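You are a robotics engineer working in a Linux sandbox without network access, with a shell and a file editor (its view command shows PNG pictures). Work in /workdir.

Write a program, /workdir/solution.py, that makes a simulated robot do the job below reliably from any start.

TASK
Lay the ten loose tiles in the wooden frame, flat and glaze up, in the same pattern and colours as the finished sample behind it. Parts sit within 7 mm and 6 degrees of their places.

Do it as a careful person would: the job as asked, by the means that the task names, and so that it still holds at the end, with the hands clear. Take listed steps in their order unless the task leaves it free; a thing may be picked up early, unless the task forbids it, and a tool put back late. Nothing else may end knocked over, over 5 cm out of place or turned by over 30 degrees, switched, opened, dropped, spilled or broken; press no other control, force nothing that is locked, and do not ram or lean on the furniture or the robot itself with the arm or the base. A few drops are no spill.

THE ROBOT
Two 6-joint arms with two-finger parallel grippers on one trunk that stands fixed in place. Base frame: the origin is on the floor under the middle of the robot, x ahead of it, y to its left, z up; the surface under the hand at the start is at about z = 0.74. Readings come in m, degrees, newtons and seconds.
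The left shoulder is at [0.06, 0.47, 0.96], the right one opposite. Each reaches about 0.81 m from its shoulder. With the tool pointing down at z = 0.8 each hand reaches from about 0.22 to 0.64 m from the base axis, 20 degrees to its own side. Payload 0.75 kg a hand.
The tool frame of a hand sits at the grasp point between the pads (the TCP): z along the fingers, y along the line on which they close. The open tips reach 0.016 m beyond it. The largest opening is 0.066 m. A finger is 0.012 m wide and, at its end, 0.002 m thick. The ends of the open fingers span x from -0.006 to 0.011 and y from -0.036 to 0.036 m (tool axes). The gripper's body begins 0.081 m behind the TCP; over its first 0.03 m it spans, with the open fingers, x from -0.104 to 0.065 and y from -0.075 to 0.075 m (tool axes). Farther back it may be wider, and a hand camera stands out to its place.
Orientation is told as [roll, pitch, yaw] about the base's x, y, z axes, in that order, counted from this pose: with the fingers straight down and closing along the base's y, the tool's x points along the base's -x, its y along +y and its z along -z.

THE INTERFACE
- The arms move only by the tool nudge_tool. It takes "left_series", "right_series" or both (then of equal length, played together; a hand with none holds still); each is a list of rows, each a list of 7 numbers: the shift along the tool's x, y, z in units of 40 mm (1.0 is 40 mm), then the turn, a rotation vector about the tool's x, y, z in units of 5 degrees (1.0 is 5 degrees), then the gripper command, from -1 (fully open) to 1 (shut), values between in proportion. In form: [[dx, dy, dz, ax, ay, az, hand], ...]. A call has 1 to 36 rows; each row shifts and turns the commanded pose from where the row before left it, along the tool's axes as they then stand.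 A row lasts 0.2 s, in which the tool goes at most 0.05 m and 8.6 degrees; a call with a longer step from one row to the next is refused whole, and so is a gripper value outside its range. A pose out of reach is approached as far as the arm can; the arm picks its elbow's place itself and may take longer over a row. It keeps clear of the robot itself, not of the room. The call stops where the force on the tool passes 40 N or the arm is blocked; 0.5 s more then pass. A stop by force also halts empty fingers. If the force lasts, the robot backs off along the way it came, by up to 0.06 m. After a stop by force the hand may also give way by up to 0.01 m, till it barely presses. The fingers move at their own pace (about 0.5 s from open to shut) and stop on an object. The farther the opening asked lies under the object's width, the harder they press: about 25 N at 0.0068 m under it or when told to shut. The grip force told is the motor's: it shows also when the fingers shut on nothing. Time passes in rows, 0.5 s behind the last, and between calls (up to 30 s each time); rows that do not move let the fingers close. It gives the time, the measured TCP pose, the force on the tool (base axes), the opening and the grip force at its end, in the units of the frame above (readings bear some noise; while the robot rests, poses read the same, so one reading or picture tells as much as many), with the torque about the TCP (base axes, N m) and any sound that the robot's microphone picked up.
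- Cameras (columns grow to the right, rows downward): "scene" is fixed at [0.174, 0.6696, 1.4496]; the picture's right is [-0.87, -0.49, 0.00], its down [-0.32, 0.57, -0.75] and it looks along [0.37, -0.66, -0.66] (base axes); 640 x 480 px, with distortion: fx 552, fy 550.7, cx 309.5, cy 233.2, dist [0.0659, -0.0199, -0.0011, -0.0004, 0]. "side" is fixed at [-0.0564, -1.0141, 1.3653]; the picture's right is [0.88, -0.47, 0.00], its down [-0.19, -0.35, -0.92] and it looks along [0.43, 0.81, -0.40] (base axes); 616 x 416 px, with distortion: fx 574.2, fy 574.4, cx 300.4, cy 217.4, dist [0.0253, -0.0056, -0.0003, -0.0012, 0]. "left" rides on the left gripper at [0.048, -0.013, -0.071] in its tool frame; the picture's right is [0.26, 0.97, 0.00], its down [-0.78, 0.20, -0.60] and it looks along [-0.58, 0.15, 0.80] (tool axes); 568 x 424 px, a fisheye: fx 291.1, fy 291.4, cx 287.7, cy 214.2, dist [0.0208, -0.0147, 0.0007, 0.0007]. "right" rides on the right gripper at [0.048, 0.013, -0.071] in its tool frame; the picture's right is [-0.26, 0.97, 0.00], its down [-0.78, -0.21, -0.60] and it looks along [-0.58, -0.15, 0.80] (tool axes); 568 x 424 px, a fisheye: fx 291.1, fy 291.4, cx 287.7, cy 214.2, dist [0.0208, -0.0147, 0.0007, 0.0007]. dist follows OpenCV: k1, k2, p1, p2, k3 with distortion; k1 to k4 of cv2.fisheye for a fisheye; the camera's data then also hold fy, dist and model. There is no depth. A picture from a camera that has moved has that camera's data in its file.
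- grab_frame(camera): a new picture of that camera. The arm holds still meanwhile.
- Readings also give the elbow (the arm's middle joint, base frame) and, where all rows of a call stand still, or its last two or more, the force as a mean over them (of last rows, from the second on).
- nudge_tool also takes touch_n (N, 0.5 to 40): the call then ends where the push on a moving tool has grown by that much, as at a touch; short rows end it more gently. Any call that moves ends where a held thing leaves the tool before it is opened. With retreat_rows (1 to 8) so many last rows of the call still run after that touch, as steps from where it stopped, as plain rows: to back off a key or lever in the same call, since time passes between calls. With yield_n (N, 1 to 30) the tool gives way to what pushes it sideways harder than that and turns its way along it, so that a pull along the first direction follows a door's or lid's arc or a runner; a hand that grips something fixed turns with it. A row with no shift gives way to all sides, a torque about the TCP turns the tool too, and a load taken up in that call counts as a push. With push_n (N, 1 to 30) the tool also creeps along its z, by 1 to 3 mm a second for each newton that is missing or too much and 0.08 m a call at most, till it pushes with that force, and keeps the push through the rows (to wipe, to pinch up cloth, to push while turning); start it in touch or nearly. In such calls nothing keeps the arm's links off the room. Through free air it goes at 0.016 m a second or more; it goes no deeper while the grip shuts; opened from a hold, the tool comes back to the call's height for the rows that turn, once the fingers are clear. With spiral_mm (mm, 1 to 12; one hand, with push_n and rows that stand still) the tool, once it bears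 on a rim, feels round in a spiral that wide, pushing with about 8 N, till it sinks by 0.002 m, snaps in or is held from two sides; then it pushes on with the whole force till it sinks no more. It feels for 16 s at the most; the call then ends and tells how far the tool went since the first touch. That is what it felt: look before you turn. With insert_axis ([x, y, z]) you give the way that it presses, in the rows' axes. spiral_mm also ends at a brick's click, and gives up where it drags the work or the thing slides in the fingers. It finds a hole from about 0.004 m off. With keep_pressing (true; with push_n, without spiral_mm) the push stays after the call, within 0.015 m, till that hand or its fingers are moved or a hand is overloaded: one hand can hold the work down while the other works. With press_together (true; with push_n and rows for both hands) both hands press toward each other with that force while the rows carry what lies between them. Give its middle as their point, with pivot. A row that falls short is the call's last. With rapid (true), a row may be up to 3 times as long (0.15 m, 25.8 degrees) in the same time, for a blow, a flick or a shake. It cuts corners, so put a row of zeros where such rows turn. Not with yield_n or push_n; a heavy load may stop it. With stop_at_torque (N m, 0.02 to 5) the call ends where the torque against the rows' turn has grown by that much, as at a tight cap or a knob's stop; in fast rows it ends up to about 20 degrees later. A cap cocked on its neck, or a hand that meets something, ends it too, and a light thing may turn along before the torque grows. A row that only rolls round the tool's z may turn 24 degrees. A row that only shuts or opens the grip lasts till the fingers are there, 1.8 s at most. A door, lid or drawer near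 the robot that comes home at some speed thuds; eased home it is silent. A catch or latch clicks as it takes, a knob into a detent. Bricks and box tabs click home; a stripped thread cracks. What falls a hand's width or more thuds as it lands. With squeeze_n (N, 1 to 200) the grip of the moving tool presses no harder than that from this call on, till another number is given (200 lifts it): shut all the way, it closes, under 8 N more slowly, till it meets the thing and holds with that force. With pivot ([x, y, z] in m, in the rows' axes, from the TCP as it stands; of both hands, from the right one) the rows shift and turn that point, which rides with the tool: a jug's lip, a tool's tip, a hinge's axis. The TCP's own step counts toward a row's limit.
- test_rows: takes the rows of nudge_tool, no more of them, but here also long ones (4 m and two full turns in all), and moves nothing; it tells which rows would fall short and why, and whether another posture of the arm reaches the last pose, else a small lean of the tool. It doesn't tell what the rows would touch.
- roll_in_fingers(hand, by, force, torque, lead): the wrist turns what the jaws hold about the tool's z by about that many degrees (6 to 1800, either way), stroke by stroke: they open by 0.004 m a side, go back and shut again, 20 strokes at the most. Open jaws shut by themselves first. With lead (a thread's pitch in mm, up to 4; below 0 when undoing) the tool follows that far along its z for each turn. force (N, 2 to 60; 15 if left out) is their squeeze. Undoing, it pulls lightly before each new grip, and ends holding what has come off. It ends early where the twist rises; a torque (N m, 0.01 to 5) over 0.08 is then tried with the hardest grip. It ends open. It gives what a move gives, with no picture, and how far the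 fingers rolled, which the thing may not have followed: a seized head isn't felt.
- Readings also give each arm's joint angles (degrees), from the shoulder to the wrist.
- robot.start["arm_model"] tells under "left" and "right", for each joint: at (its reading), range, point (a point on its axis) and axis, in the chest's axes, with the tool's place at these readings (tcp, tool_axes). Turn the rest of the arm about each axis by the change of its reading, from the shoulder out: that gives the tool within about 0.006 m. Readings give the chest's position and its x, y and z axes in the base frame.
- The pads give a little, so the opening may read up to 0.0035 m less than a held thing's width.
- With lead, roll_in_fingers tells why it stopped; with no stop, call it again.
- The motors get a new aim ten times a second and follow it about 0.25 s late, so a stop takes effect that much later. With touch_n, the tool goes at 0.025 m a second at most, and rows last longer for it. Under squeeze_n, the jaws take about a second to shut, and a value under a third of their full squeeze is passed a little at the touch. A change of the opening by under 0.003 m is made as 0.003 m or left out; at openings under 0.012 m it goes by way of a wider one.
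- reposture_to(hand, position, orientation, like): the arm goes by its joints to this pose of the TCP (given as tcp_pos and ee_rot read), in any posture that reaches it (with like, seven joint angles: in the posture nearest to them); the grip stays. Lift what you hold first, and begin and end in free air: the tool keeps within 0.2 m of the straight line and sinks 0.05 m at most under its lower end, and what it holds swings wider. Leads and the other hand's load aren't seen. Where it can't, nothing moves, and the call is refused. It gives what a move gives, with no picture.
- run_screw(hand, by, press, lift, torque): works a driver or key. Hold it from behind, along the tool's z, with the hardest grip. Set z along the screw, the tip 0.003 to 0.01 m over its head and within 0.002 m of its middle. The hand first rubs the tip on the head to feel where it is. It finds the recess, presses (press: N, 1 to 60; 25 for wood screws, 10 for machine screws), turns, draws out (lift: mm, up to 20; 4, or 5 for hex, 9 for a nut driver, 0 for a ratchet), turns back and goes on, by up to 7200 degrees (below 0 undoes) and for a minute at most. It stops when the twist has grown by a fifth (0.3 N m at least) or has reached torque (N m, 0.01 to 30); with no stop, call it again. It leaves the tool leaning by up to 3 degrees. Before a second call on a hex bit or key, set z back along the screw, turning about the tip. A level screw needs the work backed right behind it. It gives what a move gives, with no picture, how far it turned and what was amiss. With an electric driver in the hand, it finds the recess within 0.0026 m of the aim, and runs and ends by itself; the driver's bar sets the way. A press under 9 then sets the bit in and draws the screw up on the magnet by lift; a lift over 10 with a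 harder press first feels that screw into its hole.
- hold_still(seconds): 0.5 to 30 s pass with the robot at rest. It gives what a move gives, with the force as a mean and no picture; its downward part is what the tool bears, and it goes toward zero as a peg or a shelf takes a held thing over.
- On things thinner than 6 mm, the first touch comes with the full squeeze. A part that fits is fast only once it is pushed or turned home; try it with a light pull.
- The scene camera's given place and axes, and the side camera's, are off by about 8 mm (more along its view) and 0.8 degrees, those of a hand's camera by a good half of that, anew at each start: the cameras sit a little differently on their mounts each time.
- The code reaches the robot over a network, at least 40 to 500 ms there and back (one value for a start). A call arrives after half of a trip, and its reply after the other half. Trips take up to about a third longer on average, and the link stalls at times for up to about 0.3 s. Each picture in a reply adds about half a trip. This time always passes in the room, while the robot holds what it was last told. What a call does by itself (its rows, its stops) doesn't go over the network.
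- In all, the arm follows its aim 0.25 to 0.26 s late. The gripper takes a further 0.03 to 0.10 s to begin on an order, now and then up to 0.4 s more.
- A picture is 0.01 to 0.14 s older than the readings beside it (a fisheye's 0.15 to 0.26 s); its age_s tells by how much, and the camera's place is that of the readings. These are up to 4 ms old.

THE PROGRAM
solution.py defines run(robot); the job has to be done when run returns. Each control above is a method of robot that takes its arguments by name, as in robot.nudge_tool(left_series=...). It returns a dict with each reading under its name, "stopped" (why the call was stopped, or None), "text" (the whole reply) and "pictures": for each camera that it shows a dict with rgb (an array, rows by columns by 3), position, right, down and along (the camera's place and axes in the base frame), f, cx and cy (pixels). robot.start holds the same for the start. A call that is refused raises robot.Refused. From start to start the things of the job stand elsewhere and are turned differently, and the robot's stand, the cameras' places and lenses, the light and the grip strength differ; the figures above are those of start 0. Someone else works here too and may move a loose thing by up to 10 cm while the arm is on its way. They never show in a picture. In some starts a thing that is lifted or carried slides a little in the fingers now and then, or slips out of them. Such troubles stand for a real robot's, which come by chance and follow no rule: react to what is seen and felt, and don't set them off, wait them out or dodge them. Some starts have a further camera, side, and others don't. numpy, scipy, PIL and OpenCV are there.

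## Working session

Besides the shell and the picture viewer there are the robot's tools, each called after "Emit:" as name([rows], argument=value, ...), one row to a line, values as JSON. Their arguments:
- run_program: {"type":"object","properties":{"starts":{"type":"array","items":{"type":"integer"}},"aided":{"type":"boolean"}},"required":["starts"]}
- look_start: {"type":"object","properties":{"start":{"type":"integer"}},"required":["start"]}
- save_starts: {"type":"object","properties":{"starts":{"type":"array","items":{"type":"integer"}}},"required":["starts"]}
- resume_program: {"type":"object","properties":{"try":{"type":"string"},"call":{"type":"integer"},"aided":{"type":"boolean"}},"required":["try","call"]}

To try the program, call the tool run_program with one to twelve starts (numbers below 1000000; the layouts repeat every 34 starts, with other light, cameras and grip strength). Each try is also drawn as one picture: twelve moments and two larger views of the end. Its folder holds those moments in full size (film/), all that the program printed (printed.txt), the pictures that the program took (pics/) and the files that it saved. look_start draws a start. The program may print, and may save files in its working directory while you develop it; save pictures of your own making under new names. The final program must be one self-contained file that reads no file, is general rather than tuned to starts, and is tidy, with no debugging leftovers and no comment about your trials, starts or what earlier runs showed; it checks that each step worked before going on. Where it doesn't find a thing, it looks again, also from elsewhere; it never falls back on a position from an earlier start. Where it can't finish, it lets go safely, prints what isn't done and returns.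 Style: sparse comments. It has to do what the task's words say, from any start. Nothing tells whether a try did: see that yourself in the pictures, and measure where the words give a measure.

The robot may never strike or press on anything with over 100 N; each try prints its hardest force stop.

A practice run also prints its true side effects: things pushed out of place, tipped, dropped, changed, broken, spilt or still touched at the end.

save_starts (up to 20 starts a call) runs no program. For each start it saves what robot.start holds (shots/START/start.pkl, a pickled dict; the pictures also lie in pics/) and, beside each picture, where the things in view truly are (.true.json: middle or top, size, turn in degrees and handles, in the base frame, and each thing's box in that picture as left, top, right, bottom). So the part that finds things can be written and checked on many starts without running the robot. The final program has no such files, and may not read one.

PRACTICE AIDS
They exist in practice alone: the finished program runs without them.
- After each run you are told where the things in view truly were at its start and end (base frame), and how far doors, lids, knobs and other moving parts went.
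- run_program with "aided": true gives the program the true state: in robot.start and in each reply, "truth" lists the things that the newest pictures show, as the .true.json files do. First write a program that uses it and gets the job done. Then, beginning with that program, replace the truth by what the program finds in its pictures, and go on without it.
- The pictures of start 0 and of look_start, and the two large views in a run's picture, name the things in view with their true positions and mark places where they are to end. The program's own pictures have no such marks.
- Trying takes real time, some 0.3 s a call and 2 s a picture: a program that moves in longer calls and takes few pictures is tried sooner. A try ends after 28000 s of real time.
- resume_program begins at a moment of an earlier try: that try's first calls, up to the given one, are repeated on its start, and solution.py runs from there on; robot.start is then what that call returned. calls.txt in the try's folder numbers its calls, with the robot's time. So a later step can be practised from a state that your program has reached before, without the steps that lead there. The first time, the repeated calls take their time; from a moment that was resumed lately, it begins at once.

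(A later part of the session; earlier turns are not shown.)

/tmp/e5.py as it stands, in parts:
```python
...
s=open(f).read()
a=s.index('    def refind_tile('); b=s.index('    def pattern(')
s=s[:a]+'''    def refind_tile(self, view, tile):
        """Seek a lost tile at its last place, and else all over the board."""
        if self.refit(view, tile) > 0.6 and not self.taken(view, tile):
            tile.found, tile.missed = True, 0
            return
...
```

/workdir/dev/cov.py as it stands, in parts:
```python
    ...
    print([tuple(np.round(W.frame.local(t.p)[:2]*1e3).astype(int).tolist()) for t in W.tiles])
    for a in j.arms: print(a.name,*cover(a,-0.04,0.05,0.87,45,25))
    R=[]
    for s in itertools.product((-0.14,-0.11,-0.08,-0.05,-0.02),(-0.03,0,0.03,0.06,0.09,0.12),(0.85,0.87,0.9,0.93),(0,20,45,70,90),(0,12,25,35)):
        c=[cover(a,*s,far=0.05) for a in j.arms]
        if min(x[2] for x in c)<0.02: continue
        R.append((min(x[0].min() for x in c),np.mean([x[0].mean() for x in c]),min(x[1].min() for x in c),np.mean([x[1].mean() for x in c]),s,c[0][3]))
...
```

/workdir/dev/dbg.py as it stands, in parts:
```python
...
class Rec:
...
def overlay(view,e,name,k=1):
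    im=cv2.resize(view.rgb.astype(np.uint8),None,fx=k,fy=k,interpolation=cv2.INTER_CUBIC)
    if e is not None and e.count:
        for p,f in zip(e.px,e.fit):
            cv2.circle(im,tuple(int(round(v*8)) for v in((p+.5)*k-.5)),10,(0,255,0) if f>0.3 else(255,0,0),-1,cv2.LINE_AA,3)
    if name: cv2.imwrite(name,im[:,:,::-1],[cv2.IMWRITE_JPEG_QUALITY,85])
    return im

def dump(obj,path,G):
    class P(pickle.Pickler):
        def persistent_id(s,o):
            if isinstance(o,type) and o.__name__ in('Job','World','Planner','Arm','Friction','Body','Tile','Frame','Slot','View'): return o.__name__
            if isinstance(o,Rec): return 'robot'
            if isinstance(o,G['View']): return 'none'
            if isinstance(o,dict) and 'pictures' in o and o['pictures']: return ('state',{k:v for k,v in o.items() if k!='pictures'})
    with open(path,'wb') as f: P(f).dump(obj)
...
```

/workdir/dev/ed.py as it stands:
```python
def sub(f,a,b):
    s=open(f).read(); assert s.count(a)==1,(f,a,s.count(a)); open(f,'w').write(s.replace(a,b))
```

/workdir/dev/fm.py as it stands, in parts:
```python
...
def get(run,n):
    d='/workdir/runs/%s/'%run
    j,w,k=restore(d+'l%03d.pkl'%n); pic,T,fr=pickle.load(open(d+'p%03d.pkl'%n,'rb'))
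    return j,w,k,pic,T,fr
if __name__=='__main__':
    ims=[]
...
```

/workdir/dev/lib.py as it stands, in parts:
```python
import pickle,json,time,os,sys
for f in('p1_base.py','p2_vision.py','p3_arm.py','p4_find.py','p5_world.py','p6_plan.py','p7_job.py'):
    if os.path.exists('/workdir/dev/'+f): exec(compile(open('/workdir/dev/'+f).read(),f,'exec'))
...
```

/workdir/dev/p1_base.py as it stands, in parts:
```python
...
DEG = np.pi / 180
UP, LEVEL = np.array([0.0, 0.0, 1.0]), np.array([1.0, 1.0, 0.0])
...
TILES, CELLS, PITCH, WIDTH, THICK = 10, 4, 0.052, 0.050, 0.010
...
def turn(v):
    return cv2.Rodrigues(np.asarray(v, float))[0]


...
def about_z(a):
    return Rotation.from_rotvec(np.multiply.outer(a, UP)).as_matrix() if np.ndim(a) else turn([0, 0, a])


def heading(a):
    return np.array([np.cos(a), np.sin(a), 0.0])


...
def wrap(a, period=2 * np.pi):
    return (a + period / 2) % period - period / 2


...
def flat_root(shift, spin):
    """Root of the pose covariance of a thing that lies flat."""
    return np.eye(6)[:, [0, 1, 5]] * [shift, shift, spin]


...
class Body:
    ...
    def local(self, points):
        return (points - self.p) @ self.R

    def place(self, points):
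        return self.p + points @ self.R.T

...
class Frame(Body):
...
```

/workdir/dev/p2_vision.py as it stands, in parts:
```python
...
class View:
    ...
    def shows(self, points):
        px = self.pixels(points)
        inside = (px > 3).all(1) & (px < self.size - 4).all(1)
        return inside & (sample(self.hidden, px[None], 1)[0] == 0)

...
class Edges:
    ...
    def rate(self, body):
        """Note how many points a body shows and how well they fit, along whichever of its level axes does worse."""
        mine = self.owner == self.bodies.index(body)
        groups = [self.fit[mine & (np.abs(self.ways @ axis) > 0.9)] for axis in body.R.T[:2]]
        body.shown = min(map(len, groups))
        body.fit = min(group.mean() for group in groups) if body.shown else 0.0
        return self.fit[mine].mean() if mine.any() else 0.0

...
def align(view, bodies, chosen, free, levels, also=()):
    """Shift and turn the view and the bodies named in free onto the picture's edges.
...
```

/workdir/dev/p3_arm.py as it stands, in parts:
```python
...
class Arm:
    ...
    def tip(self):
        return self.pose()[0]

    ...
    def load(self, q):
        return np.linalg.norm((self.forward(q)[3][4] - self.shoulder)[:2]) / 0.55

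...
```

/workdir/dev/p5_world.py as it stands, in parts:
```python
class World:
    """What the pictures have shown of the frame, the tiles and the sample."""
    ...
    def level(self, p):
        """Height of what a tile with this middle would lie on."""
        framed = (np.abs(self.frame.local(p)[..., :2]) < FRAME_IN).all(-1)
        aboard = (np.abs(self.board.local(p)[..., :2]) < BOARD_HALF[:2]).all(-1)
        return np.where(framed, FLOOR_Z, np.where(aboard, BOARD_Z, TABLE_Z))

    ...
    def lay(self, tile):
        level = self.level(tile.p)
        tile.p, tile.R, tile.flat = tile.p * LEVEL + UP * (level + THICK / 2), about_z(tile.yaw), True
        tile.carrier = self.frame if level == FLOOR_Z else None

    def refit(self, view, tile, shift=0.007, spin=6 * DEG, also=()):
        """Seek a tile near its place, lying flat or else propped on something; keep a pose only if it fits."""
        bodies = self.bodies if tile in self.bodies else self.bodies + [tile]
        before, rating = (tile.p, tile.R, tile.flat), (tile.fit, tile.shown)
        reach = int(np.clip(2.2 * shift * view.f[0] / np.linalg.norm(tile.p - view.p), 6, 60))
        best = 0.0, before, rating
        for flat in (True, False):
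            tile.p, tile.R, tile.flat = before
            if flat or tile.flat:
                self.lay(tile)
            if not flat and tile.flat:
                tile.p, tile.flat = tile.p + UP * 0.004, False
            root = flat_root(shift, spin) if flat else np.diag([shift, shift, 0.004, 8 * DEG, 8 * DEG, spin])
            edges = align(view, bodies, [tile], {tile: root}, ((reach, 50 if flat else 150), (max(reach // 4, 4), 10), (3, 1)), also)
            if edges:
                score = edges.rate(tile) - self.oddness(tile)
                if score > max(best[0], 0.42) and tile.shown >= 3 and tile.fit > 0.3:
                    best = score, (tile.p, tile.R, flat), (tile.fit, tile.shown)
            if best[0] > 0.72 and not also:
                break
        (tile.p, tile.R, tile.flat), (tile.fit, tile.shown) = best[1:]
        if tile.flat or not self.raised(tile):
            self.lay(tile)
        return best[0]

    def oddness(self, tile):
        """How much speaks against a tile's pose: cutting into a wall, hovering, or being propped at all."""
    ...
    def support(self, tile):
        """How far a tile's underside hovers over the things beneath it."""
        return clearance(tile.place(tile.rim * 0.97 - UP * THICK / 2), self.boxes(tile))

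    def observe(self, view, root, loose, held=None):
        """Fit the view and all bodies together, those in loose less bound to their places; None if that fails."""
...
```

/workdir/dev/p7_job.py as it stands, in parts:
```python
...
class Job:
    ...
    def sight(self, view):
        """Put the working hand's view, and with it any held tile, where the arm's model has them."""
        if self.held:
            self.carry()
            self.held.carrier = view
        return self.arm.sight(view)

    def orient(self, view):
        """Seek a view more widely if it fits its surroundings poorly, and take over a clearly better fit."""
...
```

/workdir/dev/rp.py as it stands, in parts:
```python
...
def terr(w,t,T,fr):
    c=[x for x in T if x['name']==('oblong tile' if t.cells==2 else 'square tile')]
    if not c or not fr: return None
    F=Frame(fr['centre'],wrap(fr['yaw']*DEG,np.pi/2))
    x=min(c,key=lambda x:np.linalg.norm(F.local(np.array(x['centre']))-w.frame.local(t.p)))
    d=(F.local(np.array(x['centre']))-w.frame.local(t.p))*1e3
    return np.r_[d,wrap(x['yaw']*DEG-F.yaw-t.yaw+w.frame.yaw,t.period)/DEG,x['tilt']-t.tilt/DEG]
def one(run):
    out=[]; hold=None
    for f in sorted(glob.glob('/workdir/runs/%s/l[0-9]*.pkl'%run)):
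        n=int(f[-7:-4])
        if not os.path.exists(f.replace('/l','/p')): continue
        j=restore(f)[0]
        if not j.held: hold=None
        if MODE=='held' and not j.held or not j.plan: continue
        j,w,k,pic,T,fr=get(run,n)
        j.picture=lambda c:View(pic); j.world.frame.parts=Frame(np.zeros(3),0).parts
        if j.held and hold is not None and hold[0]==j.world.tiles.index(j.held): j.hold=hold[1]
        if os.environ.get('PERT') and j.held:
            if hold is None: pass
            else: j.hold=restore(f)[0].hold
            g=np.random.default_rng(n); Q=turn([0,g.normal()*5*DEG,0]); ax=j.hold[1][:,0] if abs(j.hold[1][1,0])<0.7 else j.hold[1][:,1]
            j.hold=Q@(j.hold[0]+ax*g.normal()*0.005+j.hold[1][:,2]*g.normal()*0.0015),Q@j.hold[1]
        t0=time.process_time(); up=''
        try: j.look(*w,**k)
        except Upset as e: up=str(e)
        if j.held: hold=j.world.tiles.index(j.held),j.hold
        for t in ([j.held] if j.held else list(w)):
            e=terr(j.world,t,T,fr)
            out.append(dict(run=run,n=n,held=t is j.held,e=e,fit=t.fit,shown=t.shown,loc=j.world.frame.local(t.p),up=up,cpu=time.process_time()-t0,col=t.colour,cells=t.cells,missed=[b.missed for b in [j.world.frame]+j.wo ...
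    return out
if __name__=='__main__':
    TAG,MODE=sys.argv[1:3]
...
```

```bash
cd /workdir/dev && grep -vE "look|landing|stock|^   " ../runs/041_start354/log.txt | cut -c1-170 | sed -n '112,160p'; cat > tmp_e.py <<'E'
from rp import *
ims=[]
for n in(53,55,73):
    j,w,k,pic,T,fr=get('041_start354',n); W=j.world; j.picture=lambda c:View(pic); t=W.tiles[6]
    v=View(pic); j.orient(v); root=j.sight(v)
    W.observe(v,root,[])
    _o=World.oddness
    def odd(s,tile):
        r=_o(s,tile); print('   ',tile.flat,'odd %.2f'%r,'fit %.2f'%tile.fit,terr(W,tile,T,fr),'tilt %.1f'%(tile.tilt/DEG),'sup %.1f'%(1e3*s.support(tile))); return r
    World.oddness=odd
    _a=align
    def al(*a,**k):
        e=_a(*a,**k); print('    mean %.2f'%e.fit.mean(),e.count); ims.append(overlay(v,e,None,1.2)[:330]); return e
    g=World.refit.__globals__; g['align']=al
    print(n,W.refit(v,t)); g['align']=_a; World.oddness=_o
cv2.imwrite('/workdir/view/a.png',np.vstack([np.hstack(ims[k:k+2]) for k in range(0,len(ims)-1,2)])[:,:,::-1])
E
python tmp_e.py
```

```text
[174 338s] SEARCH Y1#6(44.0,164.2,-7.0 y71.8 t0.0 fit0.14/20)LOST true+(-1.0,0.8,5.0 y0.2 t13)
[176 341s]   -> Y1#6(43.5,166.0,-7.0 y71.6 t0.0 fit0.38/19) true+(-0.5,-1.0,5.0 y0.4 t13)
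[176 341s] PICK left Y1#6(43.5,166.0,-7.0 y71.6 t0.0 fit0.38/19) true+(-0.5,-1.0,5.0 y0.4 t13) az-18 lean47 cost 4.01 pt [0.0, 0.0, 0.0] open 57.0
[178 347s] UPSET the tile lies otherwise than thought
[178 347s] RECOVER
[180 349s] PICK left Y1#6(37.1,167.6,-1.5 y74.3 t5.0 PROP fit0.27/20) true+(5.9,-2.6,-0.5 y-2.3 t13) az-13 lean42 cost 3.01 pt [0.0, 5.5, 0.0] open 66.0
[197 365s] SET the yellow tile at row 1, column 1 slot [78.0, 78.0, 5.0] hold [-12.16, 0.33, 12.23] gap 49.1
[198 369s] STOP stopped in row 9 (left hand): the held thing left the tool; the commanded pose is now the measured one
[198 369s] UPSET stopped in row 9 (left hand): the held thing left the tool; the commanded pose is now the measured one
[198 369s]   misfit [98.1, 19.4]
[198 369s] RECOVER
[200 370s] SEARCH Y1#6(48.6,72.7,0.0 y70.8 t15.0 PROP fit0.76/5)LOST true+(6.4,-1.7,5.0 y36.2 t0)
[205 381s]   -> Y1#6(55.2,71.8,5.0 y16.7 t0.0 fit0.76/5) true+(-0.2,-0.8,0.0 y0.3 t0)
[205 381s] PUSH left Y1#6(55.2,71.8,5.0 y16.7 t0.0 fit0.76/5) true+(-0.2,-0.8,0.0 y0.3 t0) az-58 lean47 cost 0.51 dir36 len23.0 at [-25.0, 6.0, 0.3]
[217 398s] PUSH left Y1#6(77.1,76.6,5.0 y7.3 t0.0 fit0.59/24) true+(-1.1,-1.6,0.0 y0.7 t0) az-33 lean54 cost 1.81 dir107 len3.0 at [-18.0, -25.0, 2.4]
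[229 412s] PUSH left Y1#6(75.1,76.9,5.0 y6.4 t0.0 fit0.45/19) true+(-0.1,-0.9,0.0 y-0.4 t0) az-5 lean47 cost 0.49 dir26 len6.0 at [-25.0, 18.0, 0.3]
[239 424s] PUSH left W2#2(90.3,237.2,-7.0 y87.2 t0.0 fit0.74/21) true+(-0.3,-2.2,0.0 y-0.2 t0) az-14 lean37 cost 0.63 dir167 len23.0 at [39.0, -25.0, 0.3]
[247 433s] UPSET the fingers did not get down beside the tile
[247 433s] RECOVER
[249 435s] PUSH left W2#2(89.7,236.7,-7.0 y87.2 t0.0 fit0.97/12) true+(0.3,-1.7,0.0 y-0.2 t0) az-14 lean37 cost 0.57 dir166 len23.0 at [42.0, -25.0, 0.3]
[261 448s] PUSH left W2#2(79.4,236.4,-7.0 y96.9 t0.0 fit0.86/28) true+(0.6,-1.4,0.0 y0.1 t0) az2 lean47 cost 0.28 dir6 len20.0 at [-36.0, 25.0, 0.3]
[272 462s] PUSH left W2#2(88.7,236.3,-7.0 y105.9 t0.0 fit0.71/15) true+(3.3,-0.3,0.0 y1.1 t0) az-14 lean37 cost 0.54 dir-164 len5.0 at [33.0, -25.0, 0.3]
[284 476s] PICK left W2#2(89.7,237.4,-7.0 y108.1 t0.0 fit0.86/26) true+(0.3,-1.4,0.0 y-0.1 t0) az-72 lean41 cost 0.84 pt [34.0, -0.0, 0.0] open 66.0
[294 489s] SET the white tile at row 2, column 1 slot [0.0, 78.0, 5.0] hold [-26.2, 0.37, 22.56] gap 49.3
[294 489s] BAD [0.0, 7.5, 0.0]
[311 509s]   misfit [6.9, 1.12]
[311 509s] PICK right W2#0(5.8,-235.2,-7.0 y88.5 t0.0 fit0.00/0) true+(-0.8,0.2,0.0 y-0.5 t0) az88 lean41 cost 5.28 pt [-23.8, 0.0, 0.0] open 66.0
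[329 534s] SET the white tile at row 1, column 2 slot [52.0, 26.0, 5.0] hold [-15.74, -0.26, 15.54] gap 49.1
[352 556s]   misfit [108.5, 89.7]
[352 556s] PICK left W2#0(-49.6,-12.2,5.0 y90.3 t0.0 fit0.75/38) true+(0.6,0.2,0.0 y-0.3 t0) az-89 lean47 cost 3.2 pt [34.0, -0.0, 0.0] open 66.0
[363 577s] SET the white tile at row 1, column 2 slot [52.0, 26.0, 5.0] hold [-23.53, -0.31, 25.61] gap 49.1
[381 597s]   misfit [17.11, 0.58]
[381 597s] PUSH left W2#0(35.0,24.4,5.0 y-179.4 t0.0 fit0.67/30) true+(-1.0,-0.4,0.0 y0.4 t0) az-13 lean47 cost 0.41 dir10 len17.0 at [51.0, 3.0, 0.3]
[392 611s] PUSH left W2#0(44.6,23.6,5.0 y-177.7 t0.0 fit0.66/21) true+(1.4,-0.6,0.0 y-0.3 t0) az-13 lean47 cost 0.39 dir22 len10.0 at [51.0, 0.0, 0.3]
[403 622s] PUSH right W2#0(50.6,24.0,5.0 y-176.9 t0.0 fit0.64/21) true+(1.4,-1.0,0.0 y-0.1 t0) az42 lean47 cost 1.0 dir93 len5.0 at [42.0, 25.0, 0.3]
[415 645s] PICK right B1#4(50.8,-353.2,-7.0 y3.3 t0.0 fit0.00/0) true+(-0.8,3.2,0.0 y-0.3 t0) az3 lean47 cost 6.19 pt [-11.0, 0.0, 0.0] open 66.0
[427 670s] SET the blue tile at row 1, column 3 slot [78.0, -26.0, 5.0] hold [-6.74, -0.61, 6.16] gap 49.0
[446 689s]   misfit [83.4, 0.3]
[446 689s] PUSH right B1#4(-5.3,-29.1,5.0 y-0.3 t0.0 fit0.67/18) true+(-0.7,0.1,0.0 y0.3 t0) az17 lean47 cost 0.39 dir0 len23.0 at [-25.0, 0.0, 0.3]
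[458 703s] PUSH right B1#4(16.8,-29.1,5.0 y-3.5 t0.0 fit0.64/13) true+(0.2,0.1,0.0 y-0.5 t0) az16 lean47 cost 0.49 dir-3 len23.0 at [-25.0, -3.0, 0.3]
[470 716s] PUSH right B1#4(41.0,-25.6,5.0 y0.4 t0.0 fit0.67/13) true+(-0.0,-0.4,0.0 y-0.4 t0) az40 lean47 cost 0.65 dir0 len23.0 at [-25.0, -0.0, 0.3]
[481 729s] PUSH right B1#4(68.1,-26.8,5.0 y-5.7 t0.0 fit0.64/28) true+(-1.1,-0.2,0.0 y-0.3 t0) az38 lean54 cost 1.2 dir3 len12.0 at [-25.0, -15.0, 0.3]
[493 750s] PICK right Y1#9(-44.6,-353.9,-7.0 y84.4 t0.0 fit0.00/0) true+(-0.4,3.9,0.0 y-0.4 t0) az-6 lean47 cost 3.43 pt [0.0, 11.0, 0.0] open 66.0
[502 763s] SET the yellow tile at row 1, column 4 slot [78.0, -78.0, 5.0] hold [-8.07, -0.12, 9.29] gap 49.0
[519 781s]   misfit [30.2, 0.0]
[519 781s] PUSH right Y1#9(47.8,-78.0,5.0 y90.0 t0.0 fit0.61/18) true+(0.2,1.0,0.0 y-0.0 t0) az11 lean47 cost 0.5 dir0 len23.0 at [0.0, 25.0, 0.3]
[530 794s] PUSH right Y1#9(73.3,-77.1,5.0 y86.5 t0.0 fit0.60/13) true+(-1.3,1.1,0.0 y-0.5 t0) az35 lean47 cost 0.45 dir-23 len6.0 at [-3.0, 25.0, 0.3]
[542 809s] PUSH right G2#3(87.8,-235.2,-7.0 y91.2 t0.0 fit0.53/5) true+(1.2,0.2,0.0 y0.8 t0) az19 lean37 cost 0.71 dir-158 len23.0 at [-27.0, -25.0, 0.3]
[556 826s] PUSH right G2#3(78.9,-237.4,-7.0 y82.8 t0.0 fit0.51/24) true+(-0.9,2.4,0.0 y0.2 t0) az19 lean37 cost 0.51 dir172 len12.0 at [-27.0, -25.0, 0.3]
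    mean 0.44 40
    True odd 0.00 fit 0.38 [-0.46 -0.76  5.   -0.14 13.  ] tilt 0.0 sup -2.5
    mean 0.47 43
    False odd 0.12 fit 0.44 [ 3.51 -1.96 -1.71  0.26  9.08] tilt 3.9 sup -1.6
53 0.4354403254195724
    mean 0.32 67
    True odd 0.00 fit 0.14 [-1.77 -0.09  5.   -0.24 13.  ] tilt 0.0 sup -1.3
    mean 0.48 75
    False odd 0.12 fit 0.32 [ 6.2  -2.71 -0.35 -2.76  8.06] tilt 4.9 sup -2.2
55 0.0
    mean 0.47 43
    True odd 0.04 fit 0.43 [ 0.01  1.21  5.   -2.55 13.  ] tilt 0.0 sup -3.3
    mean 0.50 47
    False odd 0.15 fit 0.50 [ 2.79 -2.41 -1.79 -2.78  8.18] tilt 4.8 sup -1.1
73 0.427979597089055
```

View /workdir/view/a.png

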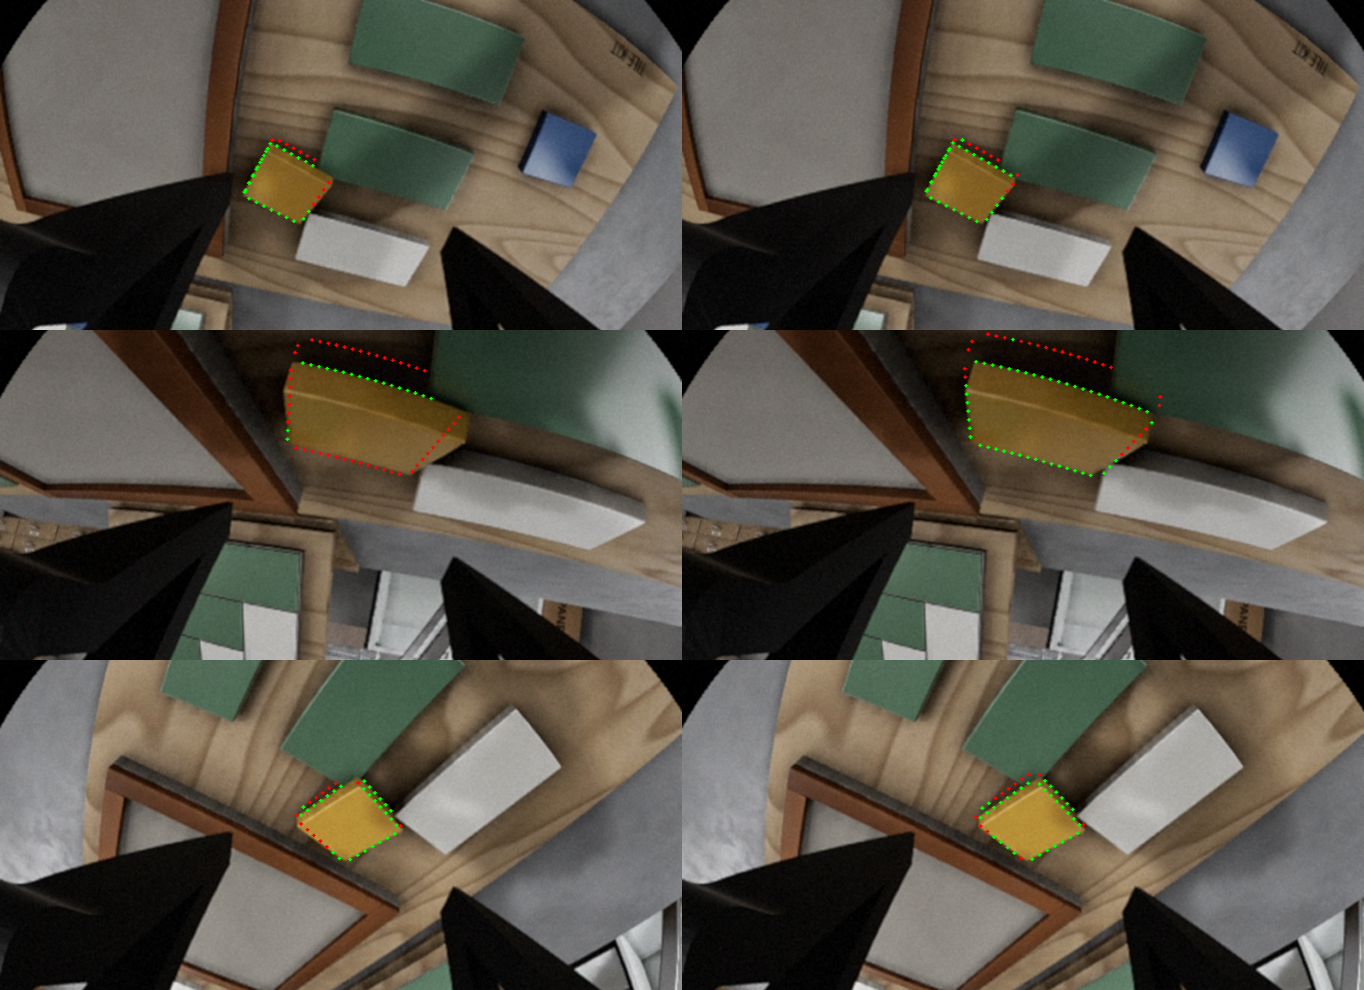

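```bash
cd /workdir/dev && cat > pset.py <<'E'
"""collect fitted views with truly propped / flat tiles"""
from rp import *
from dbg import dump
def true_of(W,t,T,fr):
    c=[x for x in T if x['name']==('oblong tile' if t.cells==2 else 'square tile')]
    if not c or not fr: return None
    F=Frame(fr['centre'],wrap(fr['yaw']*DEG,np.pi/2))
    x=min(c,key=lambda x:np.linalg.norm(F.local(np.array(x['centre']))-W.frame.local(t.p)))
    p=W.frame.place(F.local(np.array(x['centre'])))
    return (p,x['yaw']*DEG-F.yaw+W.frame.yaw,x['tilt']) if np.linalg.norm(p-t.p)<0.02 else None
def one(run):
    out=[]; seen={}; rng=np.random.default_rng(0)
    for f in sorted(glob.glob('/workdir/runs/%s/l[0-9]*.pkl'%run)):
        n=int(f[-7:-4])
        if not os.path.exists(f.replace('/l','/p')): continue
        try: j,w,k,pic,T,fr=get(run,n)
        except Exception: continue
        W=j.world
        if not j.plan or j.held or not T or j.arm.tip[2]<0.79: continue
        W.frame.parts=Frame(np.zeros(3),0).parts
        C=[]
        for i,t in enumerate(W.tiles):
            x=true_of(W,t,T,fr)
            if x is None: continue
            if x[2]>=3:
                key=(i,round(x[2]/2),round(x[0][0]*100),round(x[0][1]*100))
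                if seen.get(key,0)<4: C.append((i,x,key))
            elif x[2]<1 and abs(x[0][2]-W.level(x[0])-0.005)<0.0015 and (t in w and rng.random()<0.08 or rng.random()<0.004): C.append((i,x,None))
        if not C: continue
        v=View(pic); j.stirred=[W.tiles[c[0]] for c in C]
        try:
            j.orient(v); root=j.sight(v)
        except Exception: continue
        found=[t.found for t in j.stirred]
        for t in j.stirred: t.found=False
        e=W.observe(v,root,[])
        for t,g in zip(j.stirred,found): t.found=g
        if not e or e.fit.mean()<0.5: continue
        for i,x,key in C:
            t=W.tiles[i]; P=x[0]+(t.rim+UP*0.005)@about_z(x[1]).T
            if v.shows(P).mean()<0.65 or np.linalg.norm(v.p-x[0])>0.3: continue
            if key: seen[key]=seen.get(key,0)+1
            out.append((run,n,i,x,v.p,v.R))
    return out
if __name__=='__main__':
    runs=[r.split('/')[-1] for g in sys.argv[1:] for r in sorted(glob.glob('/workdir/runs/'+g))]
    with mp.Pool(2) as P: R=sum(P.map(one,runs,1),[])
    pickle.dump(R,open('pset.pkl','wb'))
    t=np.array([r[3][2] for r in R]); print(len(R),np.histogram(t,[0,1,6,10,15,25,90])[0])
E
time python pset.py '022_*' '024_*' '025_*' '026_*' '027_*' '028_*' '039_*' '041_*'
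cat > pev.py <<'E'
from rp import *
R=pickle.load(open('pset.pkl','rb'))
def one(r):
    run,n,i,x,vp,vR=r
    j,w,k,pic,T,fr=get(run,n); W=j.world; W.frame.parts=Frame(np.zeros(3),0).parts
    v=View(pic); j.sight(v); v.p,v.R=vp,vR; t=W.tiles[i]; g=np.random.default_rng(n+i)
    t.p,t.R=x[0]+g.normal(size=3)*0.002,about_z(x[1]+g.normal()*2*DEG); W.lay(t)
    t0=time.process_time(); s=W.refit(v,t)
    return x[2],s,t.flat,np.linalg.norm((t.p-x[0])[:2])*1e3,(t.p-x[0])[2]*1e3,t.tilt/DEG-x[2],time.process_time()-t0
if __name__=='__main__':
    with mp.Pool(2) as P: E=np.array(P.map(one,R,8),float)
    np.save('pev_%s.npy'%sys.argv[1],E)
    for a,b in((0,1),(3,6),(6,10),(10,15),(15,90)):
        S=E[(E[:,0]>=a)&(E[:,0]<b)]; ok=S[:,1]>0
        good=ok&(S[:,3]<3)&(abs(S[:,5])<3.5)&(S[:,2]==(a==0))
        print(a,b,'n',len(S),'good',good.sum(),'lost',(~ok).sum(),'flat',(ok&(S[:,2]==1)).sum(),'badprop',(ok&~good&(S[:,2]==0)).sum(),'score>.6',(good&(S[:,1]>.6)).sum(),'cpu %.2f'%S[:,6].mean())
E
time python pev.py base
```

```text
multiprocessing.pool.RemoteTraceback: 
"""
Traceback (most recent call last):
  File "/workdir/dev/pset.py", line 19, in one
    if not j.plan or j.held or not T or j.arm.tip[2]<0.79: continue
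                                        ^^^^^^^^^
  File "p3_arm.py", line 98, in tip
    return self.pose()[0]
           ~~~~~~~~~^^
  File "p3_arm.py", line 88, in pose
    p, R, axes, pivots = self.forward(q + error[:6] + np.linalg.solve(J.T @ J + 1e-4 * np.eye(6), error[15:] @ J[:3]))
                                                                                                  ~~~~~~~~~~~^~~~~~~
ValueError: matmul: Input operand 1 has a mismatch in its core dimension 0, with gufunc signature (n?,k),(k,m?)->(n?,m?) (size 3 is different from 0)
"""

The above exception was the direct cause of the following exception:

Traceback (most recent call last):
  File "/workdir/dev/pset.py", line 47, in <module>
    with mp.Pool(2) as P: R=sum(P.map(one,runs,1),[])
                                ~~~~~^^^^^^^^^^^^
ValueError: matmul: Input operand 1 has a mismatch in its core dimension 0, with gufunc signature (n?,k),(k,m?)->(n?,m?) (size 3 is different from 0)

real	0m47.496s
user	1m26.853s
sys	0m2.276s
Traceback (most recent call last):
  File "/workdir/dev/pev.py", line 2, in <module>
    R=pickle.load(open('pset.pkl','rb'))
                  ~~~~^^^^^^^^^^^^^^^^^
FileNotFoundError: [Errno 2] No such file or directory: 'pset.pkl'

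real	0m0.493s
user	0m0.394s
sys	0m0.060s
```

```bash
cd /workdir/dev && cat > tmp_e.py <<'E'
from ed import sub
sub('fm.py','''    return j,w,k,pic,T,fr
''','''    for a in j.arms:
        if len(a.error)==15:
            a.error=np.r_[a.error,0,0,0]; D=np.eye(18)*1e-10; D[:15,:15]=a.doubt; a.doubt=D
    return j,w,k,pic,T,fr
''')
E
python tmp_e.py; time python pset.py '022_*' '024_*' '025_*' '026_*' '027_*' '028_*' '039_*' '041_*' && time python pev.py base
```

```text
482 [176  93 143  50  20   0]
0 1 n 176 good 163 lost 2 flat 173 badprop 1 score>.6 145 cpu 0.02
3 6 n 93 good 80 lost 0 flat 7 badprop 6 score>.6 78 cpu 0.02
6 10 n 143 good 109 lost 9 flat 12 badprop 13 score>.6 76 cpu 0.02
10 15 n 50 good 35 lost 5 flat 3 badprop 7 score>.6 25 cpu 0.02
15 90 n 20 good 14 lost 3 flat 2 badprop 1 score>.6 11 cpu 0.02
real	1m5.858s
user	1m55.755s
sys	0m2.561s

real	0m13.725s
user	0m25.446s
sys	0m0.877s
```

```bash
cd /workdir/dev && mkdir -p old/v32 && cp p?_*.py old/v32/ && cat > tmp_e.py <<'E'
from ed import sub
sub('p5_world.py','''        for flat in (True, False):
            tile.p, tile.R, tile.flat = before
            if flat or tile.flat:
                self.lay(tile)
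            if not flat and tile.flat:
                tile.p, tile.flat = tile.p + UP * 0.004, False
            root = flat_root(shift, spin) if flat else np.diag([shift, shift, 0.004, 8 * DEG, 8 * DEG, spin])
            edges = align(view, bodies, [tile], {tile: root}, ((reach, 50 if flat else 150), (max(reach // 4, 4), 10), (3, 1)), also)
            if edges:
                score = edges.rate(tile) - self.oddness(tile)
                if score > max(best[0], 0.42) and tile.shown >= 3 and tile.fit > 0.3:
                    best = score, (tile.p, tile.R, flat), (tile.fit, tile.shown)
            if best[0] > 0.72 and not also:
                break
''','''        for p, R, play, enough in self.rests(tile):
            tile.p, tile.R, tile.flat = p, R, not play
            root = np.diag([shift, shift, 0.004 * play, 8 * DEG * play, 8 * DEG * play, spin]) if play else flat_root(shift, spin)
            edges = align(view, bodies, [tile], {tile: root}, ((reach, 150 if play else 50), (max(reach // 4, 4), 10), (3, 1)), also)
            if edges:
                score = edges.rate(tile) - self.oddness(tile)
                if score > max(best[0], 0.42) and tile.shown >= 3 and tile.fit > 0.3:
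                    best = score, (tile.p, tile.R, tile.flat), (tile.fit, tile.shown)
            if best[0] > enough and not also:
                break
''')
sub('p5_world.py','''    def refit(self, view, tile,''','''    def rests(self, tile):
        E = lambda k, d: float(os.environ.get(k, d))
        p, R = tile.p * LEVEL + UP * (self.level(tile.p) + THICK / 2), about_z(tile.yaw)
        rests = [(p, R, 0, 0.72), (p + UP * 0.004, R, 1, E('EN', 0.65)) if tile.flat else (tile.p, tile.R, 1, E('EN', 0.65))]
        for k in range(4):
            rise = E('RISE', 0.01)
            rests.append((p + UP * rise / 2, R @ turn(heading(k * np.pi / 2) * rise / 2 / tile.half[1 - k % 2]), E('PLAY', 0.4), 1))
        return rests

    def refit(self, view, tile,''')
E
python tmp_e.py; for o in "A=1" "PLAY=0.25" "PLAY=0.7" "EN=0.72" "EN=0.55" "RISE=0.012" "RISE=0.008"; do echo $o; env $o python pev.py t; done
```

```text
A=1
0 1 n 176 good 163 lost 2 flat 173 badprop 1 score>.6 145 cpu 0.03
3 6 n 93 good 81 lost 0 flat 6 badprop 6 score>.6 79 cpu 0.03
6 10 n 143 good 111 lost 3 flat 11 badprop 18 score>.6 80 cpu 0.04
10 15 n 50 good 35 lost 3 flat 1 badprop 11 score>.6 25 cpu 0.05
15 90 n 20 good 14 lost 2 flat 1 badprop 3 score>.6 11 cpu 0.05
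PLAY=0.25
0 1 n 176 good 163 lost 2 flat 173 badprop 1 score>.6 145 cpu 0.03
3 6 n 93 good 82 lost 0 flat 7 badprop 4 score>.6 80 cpu 0.03
6 10 n 143 good 112 lost 4 flat 11 badprop 16 score>.6 78 cpu 0.04
10 15 n 50 good 38 lost 3 flat 2 badprop 7 score>.6 26 cpu 0.05
15 90 n 20 good 14 lost 2 flat 1 badprop 3 score>.6 11 cpu 0.05
PLAY=0.7
0 1 n 176 good 163 lost 2 flat 173 badprop 1 score>.6 145 cpu 0.04
3 6 n 93 good 81 lost 0 flat 7 badprop 5 score>.6 80 cpu 0.03
6 10 n 143 good 114 lost 3 flat 10 badprop 16 score>.6 81 cpu 0.05
10 15 n 50 good 38 lost 3 flat 1 badprop 8 score>.6 26 cpu 0.06
15 90 n 20 good 14 lost 2 flat 1 badprop 3 score>.6 11 cpu 0.05
EN=0.72
0 1 n 176 good 163 lost 2 flat 173 badprop 1 score>.6 145 cpu 0.05
3 6 n 93 good 81 lost 0 flat 6 badprop 6 score>.6 79 cpu 0.05
6 10 n 143 good 112 lost 3 flat 11 badprop 17 score>.6 81 cpu 0.06
10 15 n 50 good 35 lost 3 flat 1 badprop 11 score>.6 25 cpu 0.07
15 90 n 20 good 14 lost 2 flat 1 badprop 3 score>.6 11 cpu 0.06
EN=0.55
0 1 n 176 good 163 lost 2 flat 173 badprop 1 score>.6 145 cpu 0.02
3 6 n 93 good 80 lost 0 flat 7 badprop 6 score>.6 78 cpu 0.03
6 10 n 143 good 111 lost 3 flat 11 badprop 18 score>.6 78 cpu 0.04
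10 15 n 50 good 35 lost 3 flat 2 badprop 10 score>.6 25 cpu 0.05
15 90 n 20 good 14 lost 2 flat 1 badprop 3 score>.6 11 cpu 0.04
RISE=0.012
0 1 n 176 good 163 lost 2 flat 173 badprop 1 score>.6 145 cpu 0.04
3 6 n 93 good 81 lost 0 flat 7 badprop 5 score>.6 80 cpu 0.04
6 10 n 143 good 113 lost 4 flat 11 badprop 15 score>.6 81 cpu 0.05
10 15 n 50 good 36 lost 3 flat 1 badprop 10 score>.6 25 cpu 0.06
15 90 n 20 good 14 lost 3 flat 1 badprop 2 score>.6 11 cpu 0.05
RISE=0.008
0 1 n 176 good 163 lost 2 flat 173 badprop 1 score>.6 145 cpu 0.04
3 6 n 93 good 83 lost 0 flat 6 badprop 4 score>.6 81 cpu 0.04
6 10 n 143 good 116 lost 2 flat 11 badprop 14 score>.6 80 cpu 0.05
10 15 n 50 good 36 lost 3 flat 1 badprop 10 score>.6 27 cpu 0.06
15 90 n 20 good 14 lost 2 flat 1 badprop 3 score>.6 11 cpu 0.05
```

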